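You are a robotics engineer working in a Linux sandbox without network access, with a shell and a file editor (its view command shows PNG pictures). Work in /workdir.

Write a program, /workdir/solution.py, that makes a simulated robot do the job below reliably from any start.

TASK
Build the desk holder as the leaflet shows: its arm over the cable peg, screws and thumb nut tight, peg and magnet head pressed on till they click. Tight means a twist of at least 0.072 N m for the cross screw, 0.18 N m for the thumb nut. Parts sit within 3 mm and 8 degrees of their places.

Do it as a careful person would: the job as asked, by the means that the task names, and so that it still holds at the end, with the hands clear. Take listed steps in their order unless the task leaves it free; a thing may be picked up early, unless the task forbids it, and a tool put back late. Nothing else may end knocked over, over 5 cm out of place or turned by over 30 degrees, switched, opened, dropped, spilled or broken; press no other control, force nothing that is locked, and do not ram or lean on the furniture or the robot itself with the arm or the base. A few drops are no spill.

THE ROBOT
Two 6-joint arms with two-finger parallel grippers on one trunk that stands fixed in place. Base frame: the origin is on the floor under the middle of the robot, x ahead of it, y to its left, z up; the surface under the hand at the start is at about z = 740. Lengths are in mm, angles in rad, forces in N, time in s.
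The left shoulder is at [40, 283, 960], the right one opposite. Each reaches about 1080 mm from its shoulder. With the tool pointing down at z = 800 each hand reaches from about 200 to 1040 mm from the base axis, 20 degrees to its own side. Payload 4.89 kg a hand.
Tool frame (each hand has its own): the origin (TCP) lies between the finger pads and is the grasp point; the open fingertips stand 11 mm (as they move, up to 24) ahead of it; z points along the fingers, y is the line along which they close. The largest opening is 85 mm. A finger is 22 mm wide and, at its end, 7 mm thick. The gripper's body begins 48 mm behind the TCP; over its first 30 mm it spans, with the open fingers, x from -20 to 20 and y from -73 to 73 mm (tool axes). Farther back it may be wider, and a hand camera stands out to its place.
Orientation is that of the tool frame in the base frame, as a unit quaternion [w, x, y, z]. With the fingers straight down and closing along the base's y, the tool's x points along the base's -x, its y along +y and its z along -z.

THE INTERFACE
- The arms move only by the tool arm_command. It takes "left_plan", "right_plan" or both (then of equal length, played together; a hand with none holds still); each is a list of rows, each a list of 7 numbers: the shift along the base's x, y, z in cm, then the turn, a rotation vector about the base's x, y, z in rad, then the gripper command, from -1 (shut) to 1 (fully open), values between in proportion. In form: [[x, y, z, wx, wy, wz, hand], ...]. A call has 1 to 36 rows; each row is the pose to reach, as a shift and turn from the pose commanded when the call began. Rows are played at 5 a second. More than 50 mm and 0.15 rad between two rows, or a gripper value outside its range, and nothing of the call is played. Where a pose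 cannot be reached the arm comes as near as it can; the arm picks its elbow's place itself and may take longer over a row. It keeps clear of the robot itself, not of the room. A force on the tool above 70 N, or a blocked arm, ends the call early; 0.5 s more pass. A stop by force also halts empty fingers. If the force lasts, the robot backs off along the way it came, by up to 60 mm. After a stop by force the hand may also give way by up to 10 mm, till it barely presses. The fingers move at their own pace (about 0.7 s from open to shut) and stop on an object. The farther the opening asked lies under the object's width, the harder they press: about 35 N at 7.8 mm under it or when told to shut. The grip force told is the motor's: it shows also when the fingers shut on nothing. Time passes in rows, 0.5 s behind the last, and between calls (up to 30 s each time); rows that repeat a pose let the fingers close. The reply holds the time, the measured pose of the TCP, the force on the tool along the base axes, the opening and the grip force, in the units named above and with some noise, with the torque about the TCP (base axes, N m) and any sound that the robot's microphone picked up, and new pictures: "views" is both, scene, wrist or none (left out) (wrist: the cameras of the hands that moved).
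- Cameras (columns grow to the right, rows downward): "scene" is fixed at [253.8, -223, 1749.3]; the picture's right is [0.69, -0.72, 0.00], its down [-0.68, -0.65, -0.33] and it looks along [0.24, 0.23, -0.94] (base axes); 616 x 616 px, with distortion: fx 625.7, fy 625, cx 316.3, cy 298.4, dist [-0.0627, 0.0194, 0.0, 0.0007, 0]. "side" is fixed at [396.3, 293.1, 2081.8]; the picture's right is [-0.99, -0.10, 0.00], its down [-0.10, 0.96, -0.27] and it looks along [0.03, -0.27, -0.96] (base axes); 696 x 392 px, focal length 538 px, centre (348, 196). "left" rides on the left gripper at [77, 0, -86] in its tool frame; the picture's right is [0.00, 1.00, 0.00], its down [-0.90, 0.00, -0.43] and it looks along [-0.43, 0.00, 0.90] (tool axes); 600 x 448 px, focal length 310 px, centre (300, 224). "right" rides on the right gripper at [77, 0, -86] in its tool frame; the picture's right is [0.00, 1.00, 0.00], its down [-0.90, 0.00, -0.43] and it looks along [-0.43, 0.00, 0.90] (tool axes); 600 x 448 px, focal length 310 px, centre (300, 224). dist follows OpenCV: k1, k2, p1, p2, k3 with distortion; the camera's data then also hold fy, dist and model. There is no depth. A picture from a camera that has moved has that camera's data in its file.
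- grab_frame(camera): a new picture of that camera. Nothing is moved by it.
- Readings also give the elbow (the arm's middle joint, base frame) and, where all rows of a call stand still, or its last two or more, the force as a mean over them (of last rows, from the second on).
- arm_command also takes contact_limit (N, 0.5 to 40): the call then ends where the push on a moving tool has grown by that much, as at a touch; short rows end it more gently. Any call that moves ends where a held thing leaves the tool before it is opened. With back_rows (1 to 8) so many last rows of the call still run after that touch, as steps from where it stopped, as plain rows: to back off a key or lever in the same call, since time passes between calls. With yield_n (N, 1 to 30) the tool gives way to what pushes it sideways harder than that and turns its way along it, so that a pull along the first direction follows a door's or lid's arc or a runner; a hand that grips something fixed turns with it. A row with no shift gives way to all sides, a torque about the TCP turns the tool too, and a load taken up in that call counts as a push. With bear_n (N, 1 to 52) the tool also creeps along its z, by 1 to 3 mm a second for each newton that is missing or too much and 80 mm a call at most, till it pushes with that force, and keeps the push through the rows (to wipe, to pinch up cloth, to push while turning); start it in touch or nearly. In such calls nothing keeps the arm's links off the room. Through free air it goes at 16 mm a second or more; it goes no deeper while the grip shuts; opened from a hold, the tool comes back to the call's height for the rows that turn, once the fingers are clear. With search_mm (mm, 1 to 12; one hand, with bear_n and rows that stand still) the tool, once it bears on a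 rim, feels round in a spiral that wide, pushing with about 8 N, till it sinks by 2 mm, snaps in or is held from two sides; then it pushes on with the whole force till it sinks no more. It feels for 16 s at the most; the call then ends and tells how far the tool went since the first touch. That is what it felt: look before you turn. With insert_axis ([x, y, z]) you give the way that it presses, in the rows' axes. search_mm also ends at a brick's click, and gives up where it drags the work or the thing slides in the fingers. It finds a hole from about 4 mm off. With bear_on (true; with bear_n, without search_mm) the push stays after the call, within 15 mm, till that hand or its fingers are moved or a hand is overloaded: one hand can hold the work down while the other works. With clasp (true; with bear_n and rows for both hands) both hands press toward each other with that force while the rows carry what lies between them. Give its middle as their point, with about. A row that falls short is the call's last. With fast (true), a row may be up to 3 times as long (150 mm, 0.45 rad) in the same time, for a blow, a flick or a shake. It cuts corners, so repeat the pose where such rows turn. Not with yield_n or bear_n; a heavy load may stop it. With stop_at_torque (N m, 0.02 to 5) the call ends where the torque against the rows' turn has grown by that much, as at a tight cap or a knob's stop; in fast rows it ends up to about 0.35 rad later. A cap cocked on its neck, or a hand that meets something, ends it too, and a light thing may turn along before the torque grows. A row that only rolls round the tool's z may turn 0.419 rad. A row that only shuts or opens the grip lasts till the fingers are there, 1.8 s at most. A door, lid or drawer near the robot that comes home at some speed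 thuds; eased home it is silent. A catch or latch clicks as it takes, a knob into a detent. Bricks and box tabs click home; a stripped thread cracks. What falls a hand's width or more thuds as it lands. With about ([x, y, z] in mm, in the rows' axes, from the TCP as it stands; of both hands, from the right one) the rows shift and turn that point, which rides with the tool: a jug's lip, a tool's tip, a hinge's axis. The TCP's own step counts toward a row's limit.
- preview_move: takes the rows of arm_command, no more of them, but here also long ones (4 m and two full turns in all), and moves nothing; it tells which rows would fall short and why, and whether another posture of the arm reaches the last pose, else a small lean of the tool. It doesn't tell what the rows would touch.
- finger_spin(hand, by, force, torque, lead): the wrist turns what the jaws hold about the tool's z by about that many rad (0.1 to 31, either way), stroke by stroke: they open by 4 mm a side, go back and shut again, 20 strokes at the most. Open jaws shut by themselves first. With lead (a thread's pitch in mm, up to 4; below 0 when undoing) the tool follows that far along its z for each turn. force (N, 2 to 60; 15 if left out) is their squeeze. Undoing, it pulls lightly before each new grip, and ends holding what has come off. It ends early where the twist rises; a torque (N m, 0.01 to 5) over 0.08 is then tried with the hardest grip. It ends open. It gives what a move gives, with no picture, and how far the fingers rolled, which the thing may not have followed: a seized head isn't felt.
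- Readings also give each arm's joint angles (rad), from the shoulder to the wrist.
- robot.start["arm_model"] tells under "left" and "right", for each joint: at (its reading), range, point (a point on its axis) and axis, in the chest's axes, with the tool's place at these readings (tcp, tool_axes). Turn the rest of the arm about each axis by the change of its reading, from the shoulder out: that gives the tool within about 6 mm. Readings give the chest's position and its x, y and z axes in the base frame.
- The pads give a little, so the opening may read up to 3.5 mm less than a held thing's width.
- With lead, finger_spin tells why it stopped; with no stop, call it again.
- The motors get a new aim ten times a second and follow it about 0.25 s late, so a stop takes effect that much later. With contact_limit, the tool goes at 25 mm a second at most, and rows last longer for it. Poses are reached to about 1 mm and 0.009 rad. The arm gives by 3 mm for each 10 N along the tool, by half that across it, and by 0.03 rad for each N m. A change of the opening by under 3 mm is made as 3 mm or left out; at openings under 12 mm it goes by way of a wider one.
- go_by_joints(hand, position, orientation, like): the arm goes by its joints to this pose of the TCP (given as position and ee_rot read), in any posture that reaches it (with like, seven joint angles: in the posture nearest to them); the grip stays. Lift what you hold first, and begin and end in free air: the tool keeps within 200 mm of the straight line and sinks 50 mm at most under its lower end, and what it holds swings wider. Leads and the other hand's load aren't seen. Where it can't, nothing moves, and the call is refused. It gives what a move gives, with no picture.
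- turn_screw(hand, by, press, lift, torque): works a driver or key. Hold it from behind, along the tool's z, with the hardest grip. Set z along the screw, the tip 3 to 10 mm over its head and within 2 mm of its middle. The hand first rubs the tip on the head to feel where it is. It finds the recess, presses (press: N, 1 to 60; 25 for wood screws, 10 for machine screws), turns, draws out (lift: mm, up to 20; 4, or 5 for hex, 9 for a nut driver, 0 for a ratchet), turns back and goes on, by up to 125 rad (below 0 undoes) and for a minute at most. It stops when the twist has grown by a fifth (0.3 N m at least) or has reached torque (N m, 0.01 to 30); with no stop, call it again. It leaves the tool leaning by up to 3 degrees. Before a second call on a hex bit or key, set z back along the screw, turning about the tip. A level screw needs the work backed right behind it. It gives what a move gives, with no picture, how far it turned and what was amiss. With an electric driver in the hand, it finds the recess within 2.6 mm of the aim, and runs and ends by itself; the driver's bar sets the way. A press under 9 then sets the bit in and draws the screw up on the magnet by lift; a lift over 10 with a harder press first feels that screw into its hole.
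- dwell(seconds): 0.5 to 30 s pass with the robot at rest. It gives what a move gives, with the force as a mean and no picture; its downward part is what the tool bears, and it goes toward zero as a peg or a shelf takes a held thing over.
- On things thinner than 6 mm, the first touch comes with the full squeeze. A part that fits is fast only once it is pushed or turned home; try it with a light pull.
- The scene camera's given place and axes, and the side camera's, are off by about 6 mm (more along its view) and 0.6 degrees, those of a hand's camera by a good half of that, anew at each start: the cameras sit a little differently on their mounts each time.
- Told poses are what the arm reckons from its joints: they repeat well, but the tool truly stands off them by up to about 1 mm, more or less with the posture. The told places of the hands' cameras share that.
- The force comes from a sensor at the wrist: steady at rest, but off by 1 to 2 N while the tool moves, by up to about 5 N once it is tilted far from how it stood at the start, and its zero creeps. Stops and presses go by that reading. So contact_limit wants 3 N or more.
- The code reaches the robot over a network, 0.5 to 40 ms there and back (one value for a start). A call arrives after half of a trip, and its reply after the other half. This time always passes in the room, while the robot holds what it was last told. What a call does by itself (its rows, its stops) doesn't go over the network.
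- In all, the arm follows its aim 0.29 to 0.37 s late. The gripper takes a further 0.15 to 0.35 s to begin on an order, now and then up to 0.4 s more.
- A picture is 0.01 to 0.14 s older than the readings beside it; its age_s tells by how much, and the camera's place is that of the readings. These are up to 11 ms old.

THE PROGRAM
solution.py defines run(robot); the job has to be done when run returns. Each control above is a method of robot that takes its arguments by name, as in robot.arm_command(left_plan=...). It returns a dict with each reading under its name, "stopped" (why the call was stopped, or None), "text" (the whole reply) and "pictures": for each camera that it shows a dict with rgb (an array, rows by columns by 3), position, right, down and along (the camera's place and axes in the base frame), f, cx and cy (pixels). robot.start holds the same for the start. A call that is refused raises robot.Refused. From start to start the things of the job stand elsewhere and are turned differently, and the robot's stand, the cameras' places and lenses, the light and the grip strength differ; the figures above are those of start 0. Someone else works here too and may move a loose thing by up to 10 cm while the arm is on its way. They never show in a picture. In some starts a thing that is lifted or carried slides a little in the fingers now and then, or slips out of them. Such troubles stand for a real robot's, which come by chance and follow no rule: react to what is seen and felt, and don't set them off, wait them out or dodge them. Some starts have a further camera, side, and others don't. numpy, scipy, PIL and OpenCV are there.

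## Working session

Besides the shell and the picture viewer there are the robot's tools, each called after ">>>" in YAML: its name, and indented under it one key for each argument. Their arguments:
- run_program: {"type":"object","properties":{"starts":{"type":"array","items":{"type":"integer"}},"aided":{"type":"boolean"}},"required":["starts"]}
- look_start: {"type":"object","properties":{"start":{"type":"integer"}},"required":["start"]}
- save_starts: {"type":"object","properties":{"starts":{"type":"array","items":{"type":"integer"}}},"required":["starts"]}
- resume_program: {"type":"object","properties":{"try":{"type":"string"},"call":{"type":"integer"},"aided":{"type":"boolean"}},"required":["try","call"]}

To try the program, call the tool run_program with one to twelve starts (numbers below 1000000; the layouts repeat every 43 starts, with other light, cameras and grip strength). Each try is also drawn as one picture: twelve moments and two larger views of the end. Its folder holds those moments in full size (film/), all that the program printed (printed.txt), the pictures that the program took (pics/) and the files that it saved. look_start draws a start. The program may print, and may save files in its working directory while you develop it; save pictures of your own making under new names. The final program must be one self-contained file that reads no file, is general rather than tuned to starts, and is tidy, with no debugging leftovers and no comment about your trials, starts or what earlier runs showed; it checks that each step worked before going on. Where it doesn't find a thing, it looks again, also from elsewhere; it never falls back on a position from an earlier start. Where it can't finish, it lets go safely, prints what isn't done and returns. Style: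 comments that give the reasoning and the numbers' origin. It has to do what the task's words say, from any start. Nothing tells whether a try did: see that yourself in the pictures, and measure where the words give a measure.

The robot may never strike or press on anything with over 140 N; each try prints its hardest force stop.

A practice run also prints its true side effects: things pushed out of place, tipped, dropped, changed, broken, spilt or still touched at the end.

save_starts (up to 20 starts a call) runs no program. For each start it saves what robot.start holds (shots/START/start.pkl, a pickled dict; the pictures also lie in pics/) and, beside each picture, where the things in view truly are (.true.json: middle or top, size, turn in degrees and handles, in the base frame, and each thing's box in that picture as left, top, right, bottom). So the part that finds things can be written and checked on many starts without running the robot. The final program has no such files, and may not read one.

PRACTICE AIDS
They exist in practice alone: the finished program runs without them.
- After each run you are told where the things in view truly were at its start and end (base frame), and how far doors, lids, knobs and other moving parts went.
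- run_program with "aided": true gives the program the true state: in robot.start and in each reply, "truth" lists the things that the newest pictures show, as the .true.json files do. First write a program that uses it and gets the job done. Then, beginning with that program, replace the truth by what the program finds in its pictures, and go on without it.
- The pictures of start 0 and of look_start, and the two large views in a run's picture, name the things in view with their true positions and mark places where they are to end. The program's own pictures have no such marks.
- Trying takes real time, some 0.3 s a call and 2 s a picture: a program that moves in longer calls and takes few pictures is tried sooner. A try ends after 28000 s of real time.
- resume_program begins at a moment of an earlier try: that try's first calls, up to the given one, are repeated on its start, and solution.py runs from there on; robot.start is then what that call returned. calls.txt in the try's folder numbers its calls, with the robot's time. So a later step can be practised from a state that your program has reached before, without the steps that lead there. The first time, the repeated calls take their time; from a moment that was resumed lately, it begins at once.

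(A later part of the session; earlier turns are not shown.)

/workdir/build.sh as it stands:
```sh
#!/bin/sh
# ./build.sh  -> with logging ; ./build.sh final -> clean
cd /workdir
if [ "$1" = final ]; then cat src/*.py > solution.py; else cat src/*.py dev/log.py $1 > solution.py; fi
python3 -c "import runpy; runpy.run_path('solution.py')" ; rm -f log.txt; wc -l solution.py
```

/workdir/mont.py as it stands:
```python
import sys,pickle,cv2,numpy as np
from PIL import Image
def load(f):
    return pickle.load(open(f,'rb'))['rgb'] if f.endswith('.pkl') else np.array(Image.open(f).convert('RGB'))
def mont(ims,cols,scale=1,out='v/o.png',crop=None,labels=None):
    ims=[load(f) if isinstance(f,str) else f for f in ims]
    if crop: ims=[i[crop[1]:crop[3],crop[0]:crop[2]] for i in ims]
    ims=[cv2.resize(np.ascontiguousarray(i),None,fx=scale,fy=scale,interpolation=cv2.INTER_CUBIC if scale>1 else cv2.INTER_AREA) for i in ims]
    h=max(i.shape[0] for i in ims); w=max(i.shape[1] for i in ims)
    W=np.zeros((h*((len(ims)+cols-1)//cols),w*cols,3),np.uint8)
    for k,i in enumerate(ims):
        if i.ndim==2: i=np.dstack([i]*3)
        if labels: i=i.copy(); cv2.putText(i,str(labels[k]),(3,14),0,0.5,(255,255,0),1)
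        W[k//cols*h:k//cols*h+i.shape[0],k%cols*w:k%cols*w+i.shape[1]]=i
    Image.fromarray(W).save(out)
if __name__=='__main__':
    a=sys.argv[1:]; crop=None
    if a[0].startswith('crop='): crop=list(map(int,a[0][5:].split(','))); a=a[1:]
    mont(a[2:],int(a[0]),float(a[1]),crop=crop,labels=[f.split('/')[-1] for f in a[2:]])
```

```bash
cd /workdir && cat src/f_job.py
```

```text
# ---------------------------------------------------------------- the job

# The task asks for 0.072 and 0.18 N m.  These are well above that and above the sensor's noise of 0.015 N m.
SCREW_TORQUE, NUT_TORQUE = 0.15, 0.3
PULL = 1.5              # N: more than any part weighs, less than it takes to tip the base
SCREW_TRAVEL = 4.0      # from sitting on its thread to tight
# A part counts as placed within this; the task allows 3 mm and 8 degrees, the rest is for the error of measuring.
NEAR, UPRIGHT = 2.2, 6.0


class Job(Bench):
    """The leaflet's steps."""

    def __init__(self, robot):
        base = Part("base", BASE, None, BASE_IN_NEST, entry=0, lean=0, pose=BASE_IN_NEST)
        self.peg = Part("cable peg", PEG, base, shift(-28, 0, 2), entry=7, lean=60, loose=7)
        self.column = column = Part("column", COLUMN, base, shift(25, 0, 9), entry=3, lean=20)
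        self.screws = [Part("screw", SCREW, column, shift(0, y, -1), entry=6, lean=60, drop=2.5,
                            home=shift(-20, tube, 12), socket=10) for y, tube in ((29, 120), (-29, 170))]
        self.driver = Part("screwdriver", DRIVER, self.screws[0], shift(0, 0, 14), entry=0, lean=0,
                           home=shift(19.5, 255, 0), socket=70)
        self.cover = Part("foot cover", COVER, column, turn(Z, 90), entry=126, lean=35)
        self.arm = Part("arm", ARM, column, shift(0, 0, 105), entry=21, lean=25, home=shift(100.5, -130, 8))
        self.washer = Part("washer", WASHER, column, shift(0, 0, 115), entry=11, lean=25, drop=1.5,
                           home=shift(-40, -130, 8))
        self.nut = Part("thumb nut", NUT, column, shift(0, 0, 119), entry=7, lean=0, loose=6)
        self.head = Part("magnet head", HEAD, self.arm, shift(-53, 0, 17), entry=9, lean=20, loose=6)
        super().__init__(robot, base, [self.peg, column, *self.screws, self.driver, self.cover, self.arm, self.washer,
                                       self.nut, self.head])
        self.grasp = None       # the plan by which the load is held
        self.unloaded = None    # what the hand felt when it last touched nothing

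    def steps(self):
        return [("finding the parts", self.get_ready),
                ("pressing in the cable peg", lambda: self.press_on(self.peg)),
                ("setting the column in its pocket", lambda: self.set_on(self.column)),
                ("setting the first screw in", lambda: self.set_on(self.screws[0])),
                ("setting the second screw in", lambda: self.set_on(self.screws[1])),
                ("tightening the screws", self.tighten_screws),
                ("sliding the foot cover on", lambda: self.set_on(self.cover)),
                ("setting the arm on", lambda: self.set_on(self.arm)),
                ("setting the washer on", lambda: self.set_on(self.washer)),
                ("screwing the thumb nut tight", self.screw_nut_on),
                ("pressing on the magnet head", lambda: self.press_on(self.head))]

    def attempt(self, name, step):
        for _ in range(10):
            try:
                self.let_go()
                return step()
            except (Retry, self.hand.robot.Refused) as reason:
                print(f"Starting over with {name}: {reason}")
        raise GiveUp("it failed each time")

    # ------------------------------------------------------------ taking and leaving parts

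    def fetch(self, part):
        """Takes the part in a grip that suits its seat, setting it down in between if need be."""
        for _ in range(4):
            found = self.locate(part)
            if not (plan := self.plan(part)):
                raise Retry(f"there is no room to grip the {part.name}")
            self.pick(part, plan, found.share)
            if self.grasp.final:
                return
            self.set_down()
        raise Retry(f"the {part.name} would not stand upright")

    def pick(self, part, plan, share):
        """Checks from just above that the part is still there, then grips and lifts it."""
        hand, shape = plan.hand, part.shape
        tool = plan.pose @ plan.hold
        hover = apply(plan.pose, shape.skin)[:, 2].max() - apply(tool, gripper_skin(round(plan.opening))[0])[:, 2].min()
        hand.jaw = plan.opening
        self.travel(raised(tool, max(hover, 6) + 14))
        play = 0.15 if part.socket and part.is_home else 1.5
        found = fit(shape, plan.pose, [self.look()], self.solids(part), (play, play, 0, 0, 0, 0.02 * bool(shape.symmetry)))
        if found.share < 0.5 * share:
            raise Retry(f"the {part.name} is no longer where it was")
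        part.pose, tool, self.unloaded = found.pose, found.pose @ plan.hold, hand.feel()
        if stop := hand.move(raised(tool, 10), contact_limit=6) or hand.home_in(tool, 10 * Z, contact_limit=6):
            raise Retry(stop)
        hand.set_jaw(0)
        if not -3.5 < hand.opening - plan.grip.width < 2.5 + 2 * shape.slop:
            hand.set_jaw(plan.opening)
            raise Retry(f"the fingers missed the {part.name}")
        # The pads centre the part between them; along them it keeps whatever the hand was off by.
        self.held = shift((inv(hand.tool) @ tool)[:3, 3] * (1, 0, 1)) @ inv(plan.hold)
        self.load, self.grasp, part.fitted = part, plan, False
        self.draw_out()

    def draw_out(self):
        """Lifts the held part gently off the bench, or clear of the socket or seat that it is in."""
        hand, part = self.hand, self.load
        start, pose = hand.tool, hand.tool @ self.held
        if norm((pose - part.place)[:3, 3]) < min(part.entry + 2, 12):
            if part is self.nut:
                self.spin(-1)
                hand.set_jaw(0)
            # The base stands loose in its nest, so a part that has caught in its seat would carry it off.
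            hand.move(raised(hand.tool, 4), step=2)
            if (hand.feel() - self.unloaded)[0] < -PULL:
                hand.move(start, step=2)
                self.release()
                raise Retry(f"the {part.name} has already caught in its seat")
        rise = 20
        for place, depth in ((part.home, part.socket), (part.place, part.entry)):
            if place is not None and norm((pose - place)[:2, 3]) < 10:
                rise = max(rise, place[2, 3] + depth + 12 - pose[2, 3])
        if stop := hand.move(raised(hand.tool, rise), step=4, contact_limit=8):
            raise Retry(stop)

    def check_hold(self, view):
        """Measures how the part sits in the fingers: its weight may have made it slide, swivel or lag in a turn."""
        shape, grip = self.load.shape, self.grasp.grip
        guess = view.tool @ self.held
        pads = shift(apply(guess, grip.point))      # y along the jaws, z as nearly up as their faces allow
        across = unit(np.cross(view.tool[:3, 1], Z))
        pads[:3, :3] = np.c_[across, view.tool[:3, 1], np.cross(across, view.tool[:3, 1])]
        may_spin = bool(shape.symmetry and not grip.flat)
        lopsided = abs(apply(inv(pads) @ guess, shape.balance)[0]) > 4
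        play = 0.05 if shape in (SCREW, DRIVER) else 0.3        # their outlines tell less than the grip itself did
        found = fit(shape, guess, [view], (), (play, 0.15, play, 0.003, play / 60, 0.02 * may_spin), 3, pads)
        # Each further kind of change must explain the picture clearly better.  A screw is seen end on and held
        # by so little that it falls before a slide would show.
        kinds = ([0], 0.14), (range(-24, 25, 8), 0.08 if lopsided else 0.2)
        for swivels, margin in () if shape is SCREW else kinds:
            spread = (0.5, 0.15, 1.5, 0.003, 0.05 if len(swivels) > 1 else 0.005, 0.04 * may_spin)
            changes = itertools.product((0, 3, 6, 9, 13), swivels, (-7, 0, 7) if may_spin else [0])
            other = max((fit(shape, pads @ shift(0, 0, -slide) @ turn(Y, swivel) @ inv(pads) @ guess @ turn(Z, spin),
                             [view], (), spread, 5, pads) for slide, swivel, spin in changes), key=lambda f: f.merit)
            if other.share > found.share + margin:
                found = other
        self.held = inv(view.tool) @ found.pose
        return found

    def check_load(self):
        if self.hand.opening < self.grasp.grip.width - 5:
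            raise Retry(f"the {self.load.name} slipped")

    def hover(self, pose):
        """Brings the held part to this pose near its goal and looks at both.  Returns the view."""
        for _ in range(3):
            self.travel(pose @ inv(self.held))
            self.check_load()
            before, view = self.held, self.look()
            self.check_hold(view)
            if norm((self.held - before)[:3, 3]) < 2.5:
                break
            tips, rest = self.room(self.hand, self.grasp.goal @ inv(self.held), self.grasp.opening, self.solids())
            # The column's pocket is too shallow to be told from its rim, once the grip is known less exactly.
            if rest < -1 or self.grasp.final and (tips < -1 or self.load is self.column):
                raise Retry(f"the {self.load.name} has shifted in the fingers")
        self.unloaded = self.hand.feel()
        return view

    def bring_over(self, height):
        """Brings the held part exactly this far over its goal, which follows the part that it goes on."""
        grasp, host = self.grasp, self.load.host
        view = self.hover(raised(grasp.goal, height + 12))
        if grasp.final:
            on_host = inv(host.pose) @ grasp.goal
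            self.track(host, [view])
            grasp.goal = host.pose @ on_host
        self.hand.home_in(raised(grasp.goal, height) @ inv(self.held), 12 * Z, contact_limit=4)

    def height(self):
        """How far the held part is above its goal."""
        return (self.hand.tool @ self.held - self.grasp.goal)[2, 3]

    def lower(self, past):
        """Lowers the held part till it touches, at most this far past its goal.  Returns its height."""
        hand, depth = self.hand, self.height() + past
        if hand.move(raised(inv(hand.camera.pallet) @ hand.aim, -depth), step=1.2 if depth < 30 else 2.5, contact_limit=4):
            self.check_load()
            hand.press(4, rows=5)
        return self.height()

    def insert(self, entry, loose=0.0):
        """Lowers the held part in or onto its goal, feeling around wherever it lands on a rim."""
        past = 0 if self.grasp.final and self.load.drop else 1.5
        due = loose + min(0.4 * entry, 1.7)     # heights are felt to about 1.2 mm
        for tries in range(3):
            if tries:
                self.draw_out()
            self.bring_over(entry + 2)
            before, height, caught = np.inf, self.lower(past), True
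            while caught and due < height < before - 1:
                self.hand.press(9, rows=3, search_mm=4)
                caught = "it sank" in self.hand.reply["text"]
                self.check_load()
                before, height = height, self.lower(past)
                caught = caught or height < before - 2
            # A part that is caught from all sides but seems high may have slid down unseen; a look will tell.
            if caught and height <= (loose + min(0.6 * entry, 6) if tries else due):
                return
        raise Retry(f"the {self.load.name} would not go in")

    def release(self):
        """Opens the fingers and lifts them clear of the part."""
        hand, part = self.hand, self.load
        part.pose, self.load = hand.tool @ self.held, None
        hand.set_jaw(self.grasp.opening)
        tips = apply(hand.tool, gripper_skin(round(hand.opening))[0])
        hand.move(raised(hand.tool, apply(part.pose, part.shape.skin)[:, 2].max() - tips[:, 2].min() + 12), step=8)

    def set_down(self):
        """Leaves the held part at its goal: in its socket, or on the mat."""
        if self.load.socket and self.grasp.goal[2, 2] > 0.99:
            self.insert(self.load.socket)
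        else:
            self.bring_over(6)
            self.lower(past=8)
        self.release()

    def let_go(self):
        """After a failure: sets down what is still held, as it is turned, or notes that it is lost."""
        hand, part = self.hand, self.load
        if part is None:
            return
        hand.stay(4)
        taken_from, part.pose = part.pose, hand.tool @ self.held
        if hand.opening < 2:
            part.pose, self.load = next((place for place in (taken_from, part.place) if part.is_over(place)), None), None
            return
        pose = shift(-apply(part.pose, part.shape.middle)) @ part.pose
        places, pose = [shift(place) for place in self.free_places(part, 6)], raised(pose, -apply(pose, part.shape.skin)[:, 2].min())
        if part.socket and degrees_between(pose[:3, 2], Z) < 30:
            places, pose = [part.home], swing(pose[:3, 2], Z) @ shift(-pose[:3, 3]) @ pose
        solids = self.solids()

        def cost(tool):
            room = min(self.room(hand, tool, self.grasp.opening, solids)[1], 8)
            return self.effort(hand, tool) - 5 * room + norm((tool - hand.tool)[:2, 3]) / 100

        tools = sorted((place @ turn(Z, spin) @ pose @ inv(self.held) for place in places for spin in range(0, 360, 30)), key=cost)
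        tool = next((tool for tool in tools if hand.reaches([raised(tool, 130), tool])), tools[0])
        self.grasp.goal, self.grasp.final = tool @ self.held, False
        self.draw_out()
        self.set_down()

    # ------------------------------------------------------------ fitting parts

    def track(self, host, views):
        """Measures where the base is in its nest and where the host is on it, as the arm reckons them here."""
        load = self.load.shape.at(views[0].tool @ self.held) if self.load else []
        found = fit(BASE, self.base.pose, views, self.things() + load, (0.7, 0.7, 0, 0, 0, 0.01))
        if found.share > 0.3:
            motion = found.pose @ inv(self.base.pose)
            for part in [self.base] + [part for part in self.parts if part.fitted]:
                part.pose = motion @ part.pose
        if host.shape in (COLUMN, ARM):
            play = (0.2, 0.2, 0, 0, 0, 0.03 if host.shape is ARM else 0.003)
            found = fit(host.shape, host.pose, views, self.things(host) + load, play, frame=host.pose)
            if found.share > 0.3:
                host.pose = found.pose

    def measure(self, part):
        """How far the part stands above its seat, by two pictures; inf unless it is upright and straight over it."""
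        if not part.is_over(part.place):
            return np.inf
        shape = part.shape
        views = self.views_of(apply(part.pose, shape.middle))
        self.track(part.host, views)
        seat, solids = part.place, self.solids(part)
        on_axis, anywhere = (max((fit(shape, raised(seat, up), views, solids, spread) for up in (-4, 0, 3, 6)), key=lambda f: f.merit)
                             for spread in ((0.2, 0.2, 1, 0.005, 0.005, 0.05), (2, 2, 3, 0.03, 0.03, 0.05)))
        found = anywhere if anywhere.share > on_axis.share + 0.06 else on_axis
        off = apply(inv(seat) @ found.pose, shape.middle) - shape.middle
        askew = np.degrees(norm(rotation_vector(inv(seat) @ found.pose)[:3 if shape.symmetry else 2]))
        part.fitted = found.share > 0.35 and norm(off[:2]) < NEAR and askew < UPRIGHT
        if not part.fitted:
            return np.inf
        part.pose = fit(shape, raised(seat, off[2] * (abs(off[2]) > NEAR)), views, solids, (0.5, 0.5, 0, 0, 0, 0.03),
                        frame=seat).pose
        return off[2]

    def put_on(self, part):
        self.fetch(part)
        self.insert(part.entry - part.drop, part.loose)

    def set_on(self, part):
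        if self.measure(part) > NEAR:
            self.put_on(part)
            self.release()
            if self.measure(part) > NEAR:
                raise Retry(f"the {part.name} is not on its seat")

    def press_on(self, part):
        """Sets the part on and presses it till it clicks: in the grip, or else with the shut fingertips."""
        if (height := self.measure(part)) == np.inf:
            self.put_on(part)
            # A leaning hand only starts it in its seat: under more force it would swivel in the pads.
            straight = degrees_between(self.hand.tool[:3, 2], -Z) < 15
            part.tight = self.click(22 if straight else 10, search_mm=4) or straight and self.click(36)
            self.release()
            height = self.measure(part)
        if part.fitted and (height > NEAR or not part.tight):
            top = apply(part.pose, (0, 0, part.shape.size[2] + finger_reach(0)))
            over = self.go_to_one_of([(0, shift(top + 20 * Z) @ spin @ DOWN) for spin in part.shape.spins], 0, 12)
            self.hand.move(raised(over, -24), step=3, contact_limit=4)
            part.tight = self.click(25) or self.click(52) or part.tight
            self.hand.move(over)
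            height = self.measure(part)
        if height > NEAR:
            raise Retry(f"the {part.name} did not go home")

    def click(self, force, **options):
        """Presses with this force; tells whether something clicked."""
        self.hand.press(force, rows=8, **options)
        clicked = "snap" in str(self.hand.reply.get("heard"))
        self.hand.press(force, rows=4)
        return clicked or "snap" in str(self.hand.reply.get("heard"))

    def tighten_screws(self):
        driver = self.driver
        for screw in self.screws:
            if not screw.tight:
                self.tighten(screw)
        if self.load is None and not driver.is_home:
            self.fetch(driver)
        if self.load:
            self.grasp.goal, self.grasp.final = driver.home, False
            self.set_down()
        self.locate(driver)
        if not driver.is_home:
            raise Retry("the screwdriver is not in its holder")
        for screw in self.screws:
            screw.tight = self.measure(screw) < NEAR - SCREW_TRAVEL
        if not all(screw.tight for screw in self.screws):
            raise Retry("a screw is not down on the flange")

    def tighten(self, screw):
        self.driver.host = screw
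        if self.load is None:
            self.fetch(self.driver)
        hand, stop = self.hand, True
        for _ in range(10):
            if stop:
                self.aim_driver()
            else:
                hand.move(raised(hand.tool, 3))
            self.unloaded = hand.feel()
            stop = hand.skill("turn_screw", by=60, press=10, lift=4, torque=SCREW_TORQUE)
            self.check_load()
            screw.tight = "twist" in str(stop)
            if stop:
                self.free_bit()
            if screw.tight:
                return
        raise Retry("the screw would not get tight")

    def aim_driver(self):
        """Finds the driver's tip against a plain part of the base, then brings it 5 mm over the screw."""
        goal = self.grasp.goal
        goal[:3, 3] = self.driver.place[:3, 3]
        slant = apply(goal @ inv(self.held), self.hand.camera.told_mount[:3, 3]) - goal[:3, 3]
        backdrop = apply(self.base.pose, (-5, 20 * np.sign(goal[1, 3]), 9))
        view = self.hover(shift(backdrop + slant * 32 / slant[2] - goal[:3, 3]) @ goal)
        tip, pads = self.held[:3, 3], apply(self.held, self.grasp.grip.point)
        offset = find_tip(view, apply(view.tool, tip)) or 0
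        self.held = shift(pads) @ swing(unit(tip - pads), unit(tip + offset * X - pads)) @ shift(-pads) @ self.held
        if abs(self.held[0, 3]) > 4.5:
            raise Retry("the screwdriver has swivelled in the fingers")
        self.bring_over(5)

    def free_bit(self):
        """Draws the bit out by feel.  Under the last twist it is wedged and would lift the base from its nest."""
        hand, lifted = self.hand, 0
        for _ in range(30):
            push, twist = hand.feel() - self.unloaded
            tip = (hand.tool @ self.held)[:3, 3]
            rise = -2 if push < -PULL else 0 if abs(twist) > 0.035 else 2
            back = np.clip(-twist / 3, -0.04, 0.04)
            hand.move(turned_about(tip, (0, 0, rise, 0, 0, back)) @ inv(hand.camera.pallet) @ hand.aim)
            lifted += rise
            if lifted >= 10:
                return self.draw_out()
        raise GiveUp("the screwdriver is stuck in the screw")

    def screw_nut_on(self):
        self.put_on(self.nut)
        stop = self.spin(1)
        self.release()
        if self.measure(self.nut) > NEAR or "torque asked for" not in str(stop):
            raise Retry("the thumb nut is not tight on the washer")

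    def spin(self, sense):
        """Spins the held nut on (1) or off (-1) its thread, an M6 of 1 mm pitch.  Returns why that ended."""
        for _ in range(5):
            if stop := self.hand.skill("finger_spin", by=20 * sense, force=15, lead=sense,
                                       torque=NUT_TORQUE if sense > 0 else 2 * NUT_TORQUE):
                return stop
        return None


def run(robot):
    job = Job(robot)
    steps = job.steps()
    try:
        while steps:
            job.attempt(*steps[0])
            steps.pop(0)
        print("The desk holder is built.")
    except GiveUp as reason:
        print(f"Stopped at {steps[0][0]}: {reason}.  Not done: {', '.join(name for name, _ in steps)}.")
    try:
        job.attempt("taking the hand away", job.park)
    except GiveUp:
        print("The hand could not be taken away.")
```

```bash
cd /workdir && ./build.sh && cat dev/log.py && cat dev/lib.py && cat lg && ls && ls -d */ | head -30
```

```text
1802 solution.py


# ======== dev logging ========
import pickle as _pk, time as _time, traceback as _tb
_LOG=open('log.txt','w'); _S={'t':0,'truth':{},'n':0}
np.set_printoptions(suppress=True,precision=2,linewidth=200)
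def _log(*a): print('%5.0f'%_S['t'],*a,file=_LOG,flush=True)
def _show(T,sh=None):
    if T is None: return 'None'
    p=T[:3,3] if sh is None else apply(T,sh.middle)
    return '(%.1f %.1f %.1f t%.1f y%.1f)'%(*p,degrees_between(T[:3,2],Z),np.degrees(np.arctan2(T[1,0],T[0,0])))
def _att(T):
    a=np.degrees(attitude(T)); return '[%.0f %.0f %.0f lean %.0f %.0f spin %.0f]'%(*T[:3,3],*a)
def _f(x):
    if isinstance(x,Fit): return 'fit%s s%.2f m%d'%(_show(x.pose),x.share,x.merit)
    if isinstance(x,Plan): return 'plan %s pick%s put%s open%d grip%s/%s final=%d'%(x.hand.name,_att(x.pose@x.hold),_att(x.goal@x.hold),x.opening,x.grip.point,x.grip.past,x.final)
    if isinstance(x,Part): return x.name
    if isinstance(x,View): return 'v%d'%x.n
    if isinstance(x,np.ndarray) and x.shape==(4,4): return _show(x)
    if isinstance(x,(list,tuple)): return '['+' '.join(map(_f,x))+']'
    if isinstance(x,float): return '%.2f'%x
    return '' if callable(x) else str(x)
def _wrap(cls,name,args=True,extra=None):
    f=getattr(cls,name)
    def g(self,*a,**k):
        try: r=f(self,*a,**k)
        except (Retry,GiveUp) as e: _log('!!',name,type(e).__name__,str(e)[:200],'v%d'%_S['n'],_f(_FL[-4:]) if name=='measure' else ''); raise
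        _log(name,_f(a if args is True else a[:args]),'->',_f(r),extra(self) if extra else ''); return r
    setattr(cls,name,g)
class _Spy:
    def __init__(s,r): s.r=r; s.start=r.start; s.Refused=r.Refused; s.k=0
    def __getattr__(s,n):
        def f(**k):
            r=getattr(s.r,n)(**k); s.k+=1; _S['k']=s.k; _S['t']=r.get('t',_S['t']); _S['last']=r.get('truth')
            ex=[l[:330] for l in r['text'].split('\n') if not l.startswith(('left_','right_','chest','t:','every row')) and 'joints allow' not in l]
            if n=='preview_move' and ex: _log('   preview',ex[0][:130])
            elif n not in('grab_frame','preview_move','dwell') and (ex or 'bear_n' in k or n!='arm_command'):
                h=k.get('hand') or ('left' if 'left_plan' in k else 'right')
                _log('   #%d'%s.k,n[:9],{a:b for a,b in k.items() if 'plan' not in a and n=='arm_command'},'p',r[h+'_position'],'F',r[h+'_ft_force'],'T',r[h+'_torque'][2],'w',r[h+'_gripper_width'],['touch' if 'changed by as much' in e else e.split('; the commanded')[0].replace('the right tool went since the first touch','went') for e in ex])
            return r
        return f
_take=Camera.take
def _take2(self,picture,tool,opening):
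    v=_take(self,picture,tool,opening); _S['n']+=1; v.n=_S['n']; _S['seen']=_S['last']
    _pk.dump(dict(picture={**picture,'rgb':None},call=_S['k'],hand=_S['job'].hand.name,opening=opening,pallet=self.pallet,error=self.error,mount=self.told_mount,cast=self.cast,truth=_S['last'],poses=[p.pose for p in _S['job'].parts],base=_S['job'].base.pose,held=_S['job'].held,leaflet=(_S['job'].leaflet.pose,_S['job'].leaflet.half)),open('v%d.pkl'%v.n,'wb'))
    return v
Camera.take=_take2
_init=Job.__init__
def _init2(self,r): _S['job']=self; _init(self,r)
Job.__init__=_init2
_hi=Hand.home_in
def _hi2(self,target,*a,**k):
    r=_hi(self,target,*a,**k); _log('   home_in err',(self.tool-target)[:3,3],rotation_vector(self.tool@inv(target))*1e3); return r
Hand.home_in=_hi2
_ch=Job.check_hold
def _ch2(self,view,*a,**k):
    b=self.held; r=_ch(self,view,*a,**k); _log('check_hold',_f(view),'d',(self.held-b)[:3,3],np.degrees(rotation_vector(self.held@inv(b))),_f(r)); return r
Job.check_hold=_ch2
_at=Job.attempt
def _at2(self,name,*a):
    _log('=====',name,'#%d'%_S.get('k',0),'cpu %.0f'%_time.process_time()); return _at(self,name,*a)
Job.attempt=_at2
_wrap(Bench,'calibrate',extra=lambda s:(s.hand.name,len(s.hand.camera.sightings),s.hand.camera.pallet[:3,3],s.hand.camera.unknowns[:3]))
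_wrap(Bench,'survey',extra=lambda s:_show(s.leaflet.pose))
for _n,_a in (('candidates',1),('plan',1)): _wrap(Bench,_n,_a,lambda s:'v%d'%_S['n'])
_wrap(Job,'pick',1,lambda s:'v%d %s w%.1f'%(_S['n'],_show(s.load.pose),s.hand.opening))
for _n,_a in (('lower',0),('set_down',0)): _wrap(Job,_n,_a)
_fit=fit; _FL=[]
def fit(*a,**k):
    r=_fit(*a,**k); _FL.append(r); del _FL[:-12]; return r
_wrap(Job,'track',True,lambda s:_f(_FL[-2:] if _FL[-1].pose[2,3]>1 else _FL[-1:]))
_me=Job.measure
def _me2(self,p):
    n=_S['n']; r=_me(self,p)
    if _S['n']>n: F=_FL[-9:-1] if r<99 else _FL[-8:]; _log('measure [%s] -> %.2f'%(p.name,r),_f([max(F[:4],key=lambda f:f.merit),max(F[4:],key=lambda f:f.merit)]),'v%d'%_S['n'],_tr(p))
    return r
Job.measure=_me2
def _tr(p):
    P=inv(_S['job'].hand.camera.pallet)
    return 'true'+''.join('(%.0f %.0f %.0f t%d)'%(*apply(P,t['centre']),t['tilt']) for t in _S['seen'] or [] if t['name'].endswith(p.name))
_in=Bench.inspect
def _in2(self,p):
    r=_in(self,p); _log('inspect [%s] ->'%p.name,r and 'mid%s s%.2f'%(_show(r.pose,p.shape),r.share),'v%d'%_S['n'],_tr(p)); return r
Bench.inspect=_in2
_ft=find_tip
def find_tip(v,t):
    r=_ft(v,t); _log('find_tip',_f(v),r,'held',_S['job'].held[:3,3]); return r
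_wrap(Hand,'feel',0,lambda s:s.tool[:3,3])
_sk=Hand.skill
def _sk2(self,name,**k):
    r=_sk(self,name,**k); j=_S['job']
    if name=='turn_screw': _log('   screw in tool',apply(inv(self.tool),j.driver.place[:3,3]),_att(self.tool))
    return r
Hand.skill=_sk2
_print=print
def print(*a,**k):
    if 'file' not in k: _log('PRINT',*a); a=[str(x)[:110] for x in a]
    _print(*a,**k)
_run=run
def run(robot):
    try: _run(_Spy(robot))
    except Exception: _log(_tb.format_exc()); print(_tb.format_exc()[-700:])
    _log('end cpu %.0f'%_time.process_time())
import sys,glob,pickle,time; sys.path[:0]=['/workdir','/workdir/dev']
exec(''.join(open(f).read() for f in sorted(glob.glob('/workdir/src/*.py'))))
from mont import mont
np.set_printoptions(suppress=True,precision=2,linewidth=200)
def ld(f): return pickle.load(open(f,'rb'))
def tool_of(P):
    T=shift(P['tp']); T[:3,:3]=P['tR']; return T
def take(C,f):
    P=ld(f); v=C.take(P,tool_of(P),P['width']); v.P=P; return v
def over(view,items,c=None,half=60,scale=4,g=.7):
    """crop about c with outlines of (shape,pose) items"""
    c=view.project(apply(items[0][1],items[0][0].middle) if c is None else c)
    M=np.array([[scale,0,(half-c[0])*scale],[0,scale,(half-c[1])*scale]])
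    im=cv2.warpAffine((255*(view.rgb/255)**g).astype(np.uint8),M,(int(2*half*scale),)*2,flags=cv2.INTER_CUBIC)
    for sh,T in items:
        for p in view.outline(sh,T)[1]: cv2.circle(im,tuple(np.rint((M@[*p,1])*8).astype(int).tolist()),7,(255,255,0),-1,cv2.LINE_AA,3)
    return im
def show(T,sh=None):
    p=T[:3,3] if sh is None else apply(T,sh.middle)
    return '(%.1f %.1f %.1f t%.0f y%.0f)'%(*p,degrees_between(T[:3,2],Z),np.degrees(np.arctan2(T[1,0],T[0,0])))
def cams11():
    O=np.array([485,70,752.]); CC={}
    for h in('right','left'):
        C=CC[h]=Camera(); C.pallet=C.first_guess=shift(O)
        for f in sorted(glob.glob(f'runs/004_start11/cal_{h}_*.pkl')): C.learn(take(C,f))
    def get(f):
        P=ld(f); e=P['tR'].T@(P['position']-P['tp']); return take(CC['left' if e[1]>.4 else 'right'],f)
    return get
def lv(run,n):
    """view n of a logged run"""
    d=ld(f'{run}/v{n}.pkl'); C=Camera(); C.pallet,C.error,C.told_mount,C.cast=d['pallet'],d['error'],d['mount'],d['cast']
    f=sorted((f for f in glob.glob(f"{run}/pics/*.png") if '/000_' not in f),key=lambda f:int(f.split('/')[-1].split('_')[0]))[n-1]
    P=dict(d['picture']); P['rgb']=cv2.imread(f)[...,::-1]; v=View(P,C,d['opening']); v.d=d; v.n=n; return v
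SH=[PEG,COLUMN,SCREW,SCREW,DRIVER,COVER,ARM,WASHER,NUT,HEAD]
def world(v,without=()):
    L=copy.copy(LEAFLET); L.pose,L.half=v.d['leaflet']
    return FLOORS+FIXTURES+ROOM+[L]+[s for i,(sh,T) in enumerate(zip(SH,v.d['poses'])) if T is not None and i not in without for s in sh.at(T)]
class Stub:
    class Refused(Exception): pass
    def __init__(s): s.start=ld(sorted(glob.glob('/workdir/shots/*/start.pkl'))[0])
    def preview_move(s,**k): return {'text':'ok'}
def job_at(run,n):
    v=lv(run,n); j=Job(Stub())
    for h in j.hands: h.camera=v.camera; h.camera.sightings=[1]
    j.park=lambda:None
    for p,T in zip(j.parts,v.d['poses']): p.pose=T
    j.base.pose=v.d['base']; L=copy.copy(LEAFLET); L.pose,L.half=v.d['leaflet']; j.leaflet=L
    j.hand=[h for h in j.hands if h.name==v.d['hand']][0]
    j.hand.reached=j.hand.aim=v.camera.pallet@v.tool
    return j,v
def att(T):
    a=np.degrees(attitude(T)); return '[%.0f %.0f %.0f lean %.0f %.0f spin %.0f]'%(*T[:3,3],*a)
def tryplan(j,p):
    t=time.time()
    try: x=j.plan(p); print(p.name,'%.1f'%(time.time()-t),x.hand.name,att(x.pose@x.hold),att(x.goal@x.hold),x.opening,x.grip.point,x.grip.past,x.final,show(x.goal)); return x
    except AttributeError: print(p.name,'FAIL %.1f'%(time.time()-t))
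def last(r): return len(glob.glob(r+'/v*.pkl'))
def tr(v,names): return [(t['name'].split()[-1],*map(int,t['centre']),int(t['yaw']),t['tilt']) for t in v.d['truth'] if any(t['name'].endswith(n) for n in names)]
#!/bin/bash
# lg RUN START FROM [N] [WIDTH] [EXCLUDE]
sed -n "/$3/,\$p" /workdir/runs/$1_start$2/log.txt | grep -v -E "home_in|PRINT|feel|survey|bear_n': 4|'touch'${6:+|$6}" | sed "s/arm_comma //; s/'contact_limit'/cl/; s/'insert_axis': \[0, 0, -1\]/ax/; s/ -> None//; s/stopped in row [0-9]* (\w* hand): //; s/-> plan //; s/ hand would fall short//; s/it sank and bears again, or is held from two sides/sank/" | cut -c1-${5:-170} | awk '{k=substr($0,7,40)} k!=p{print} {p=k}' | head -${4:-40}
build.sh
dev
lg
mont.py
pics
runs
shots
solution.py
src
start0
tab.py
v
dev/
pics/
runs/
shots/
src/
start0/
v/
```

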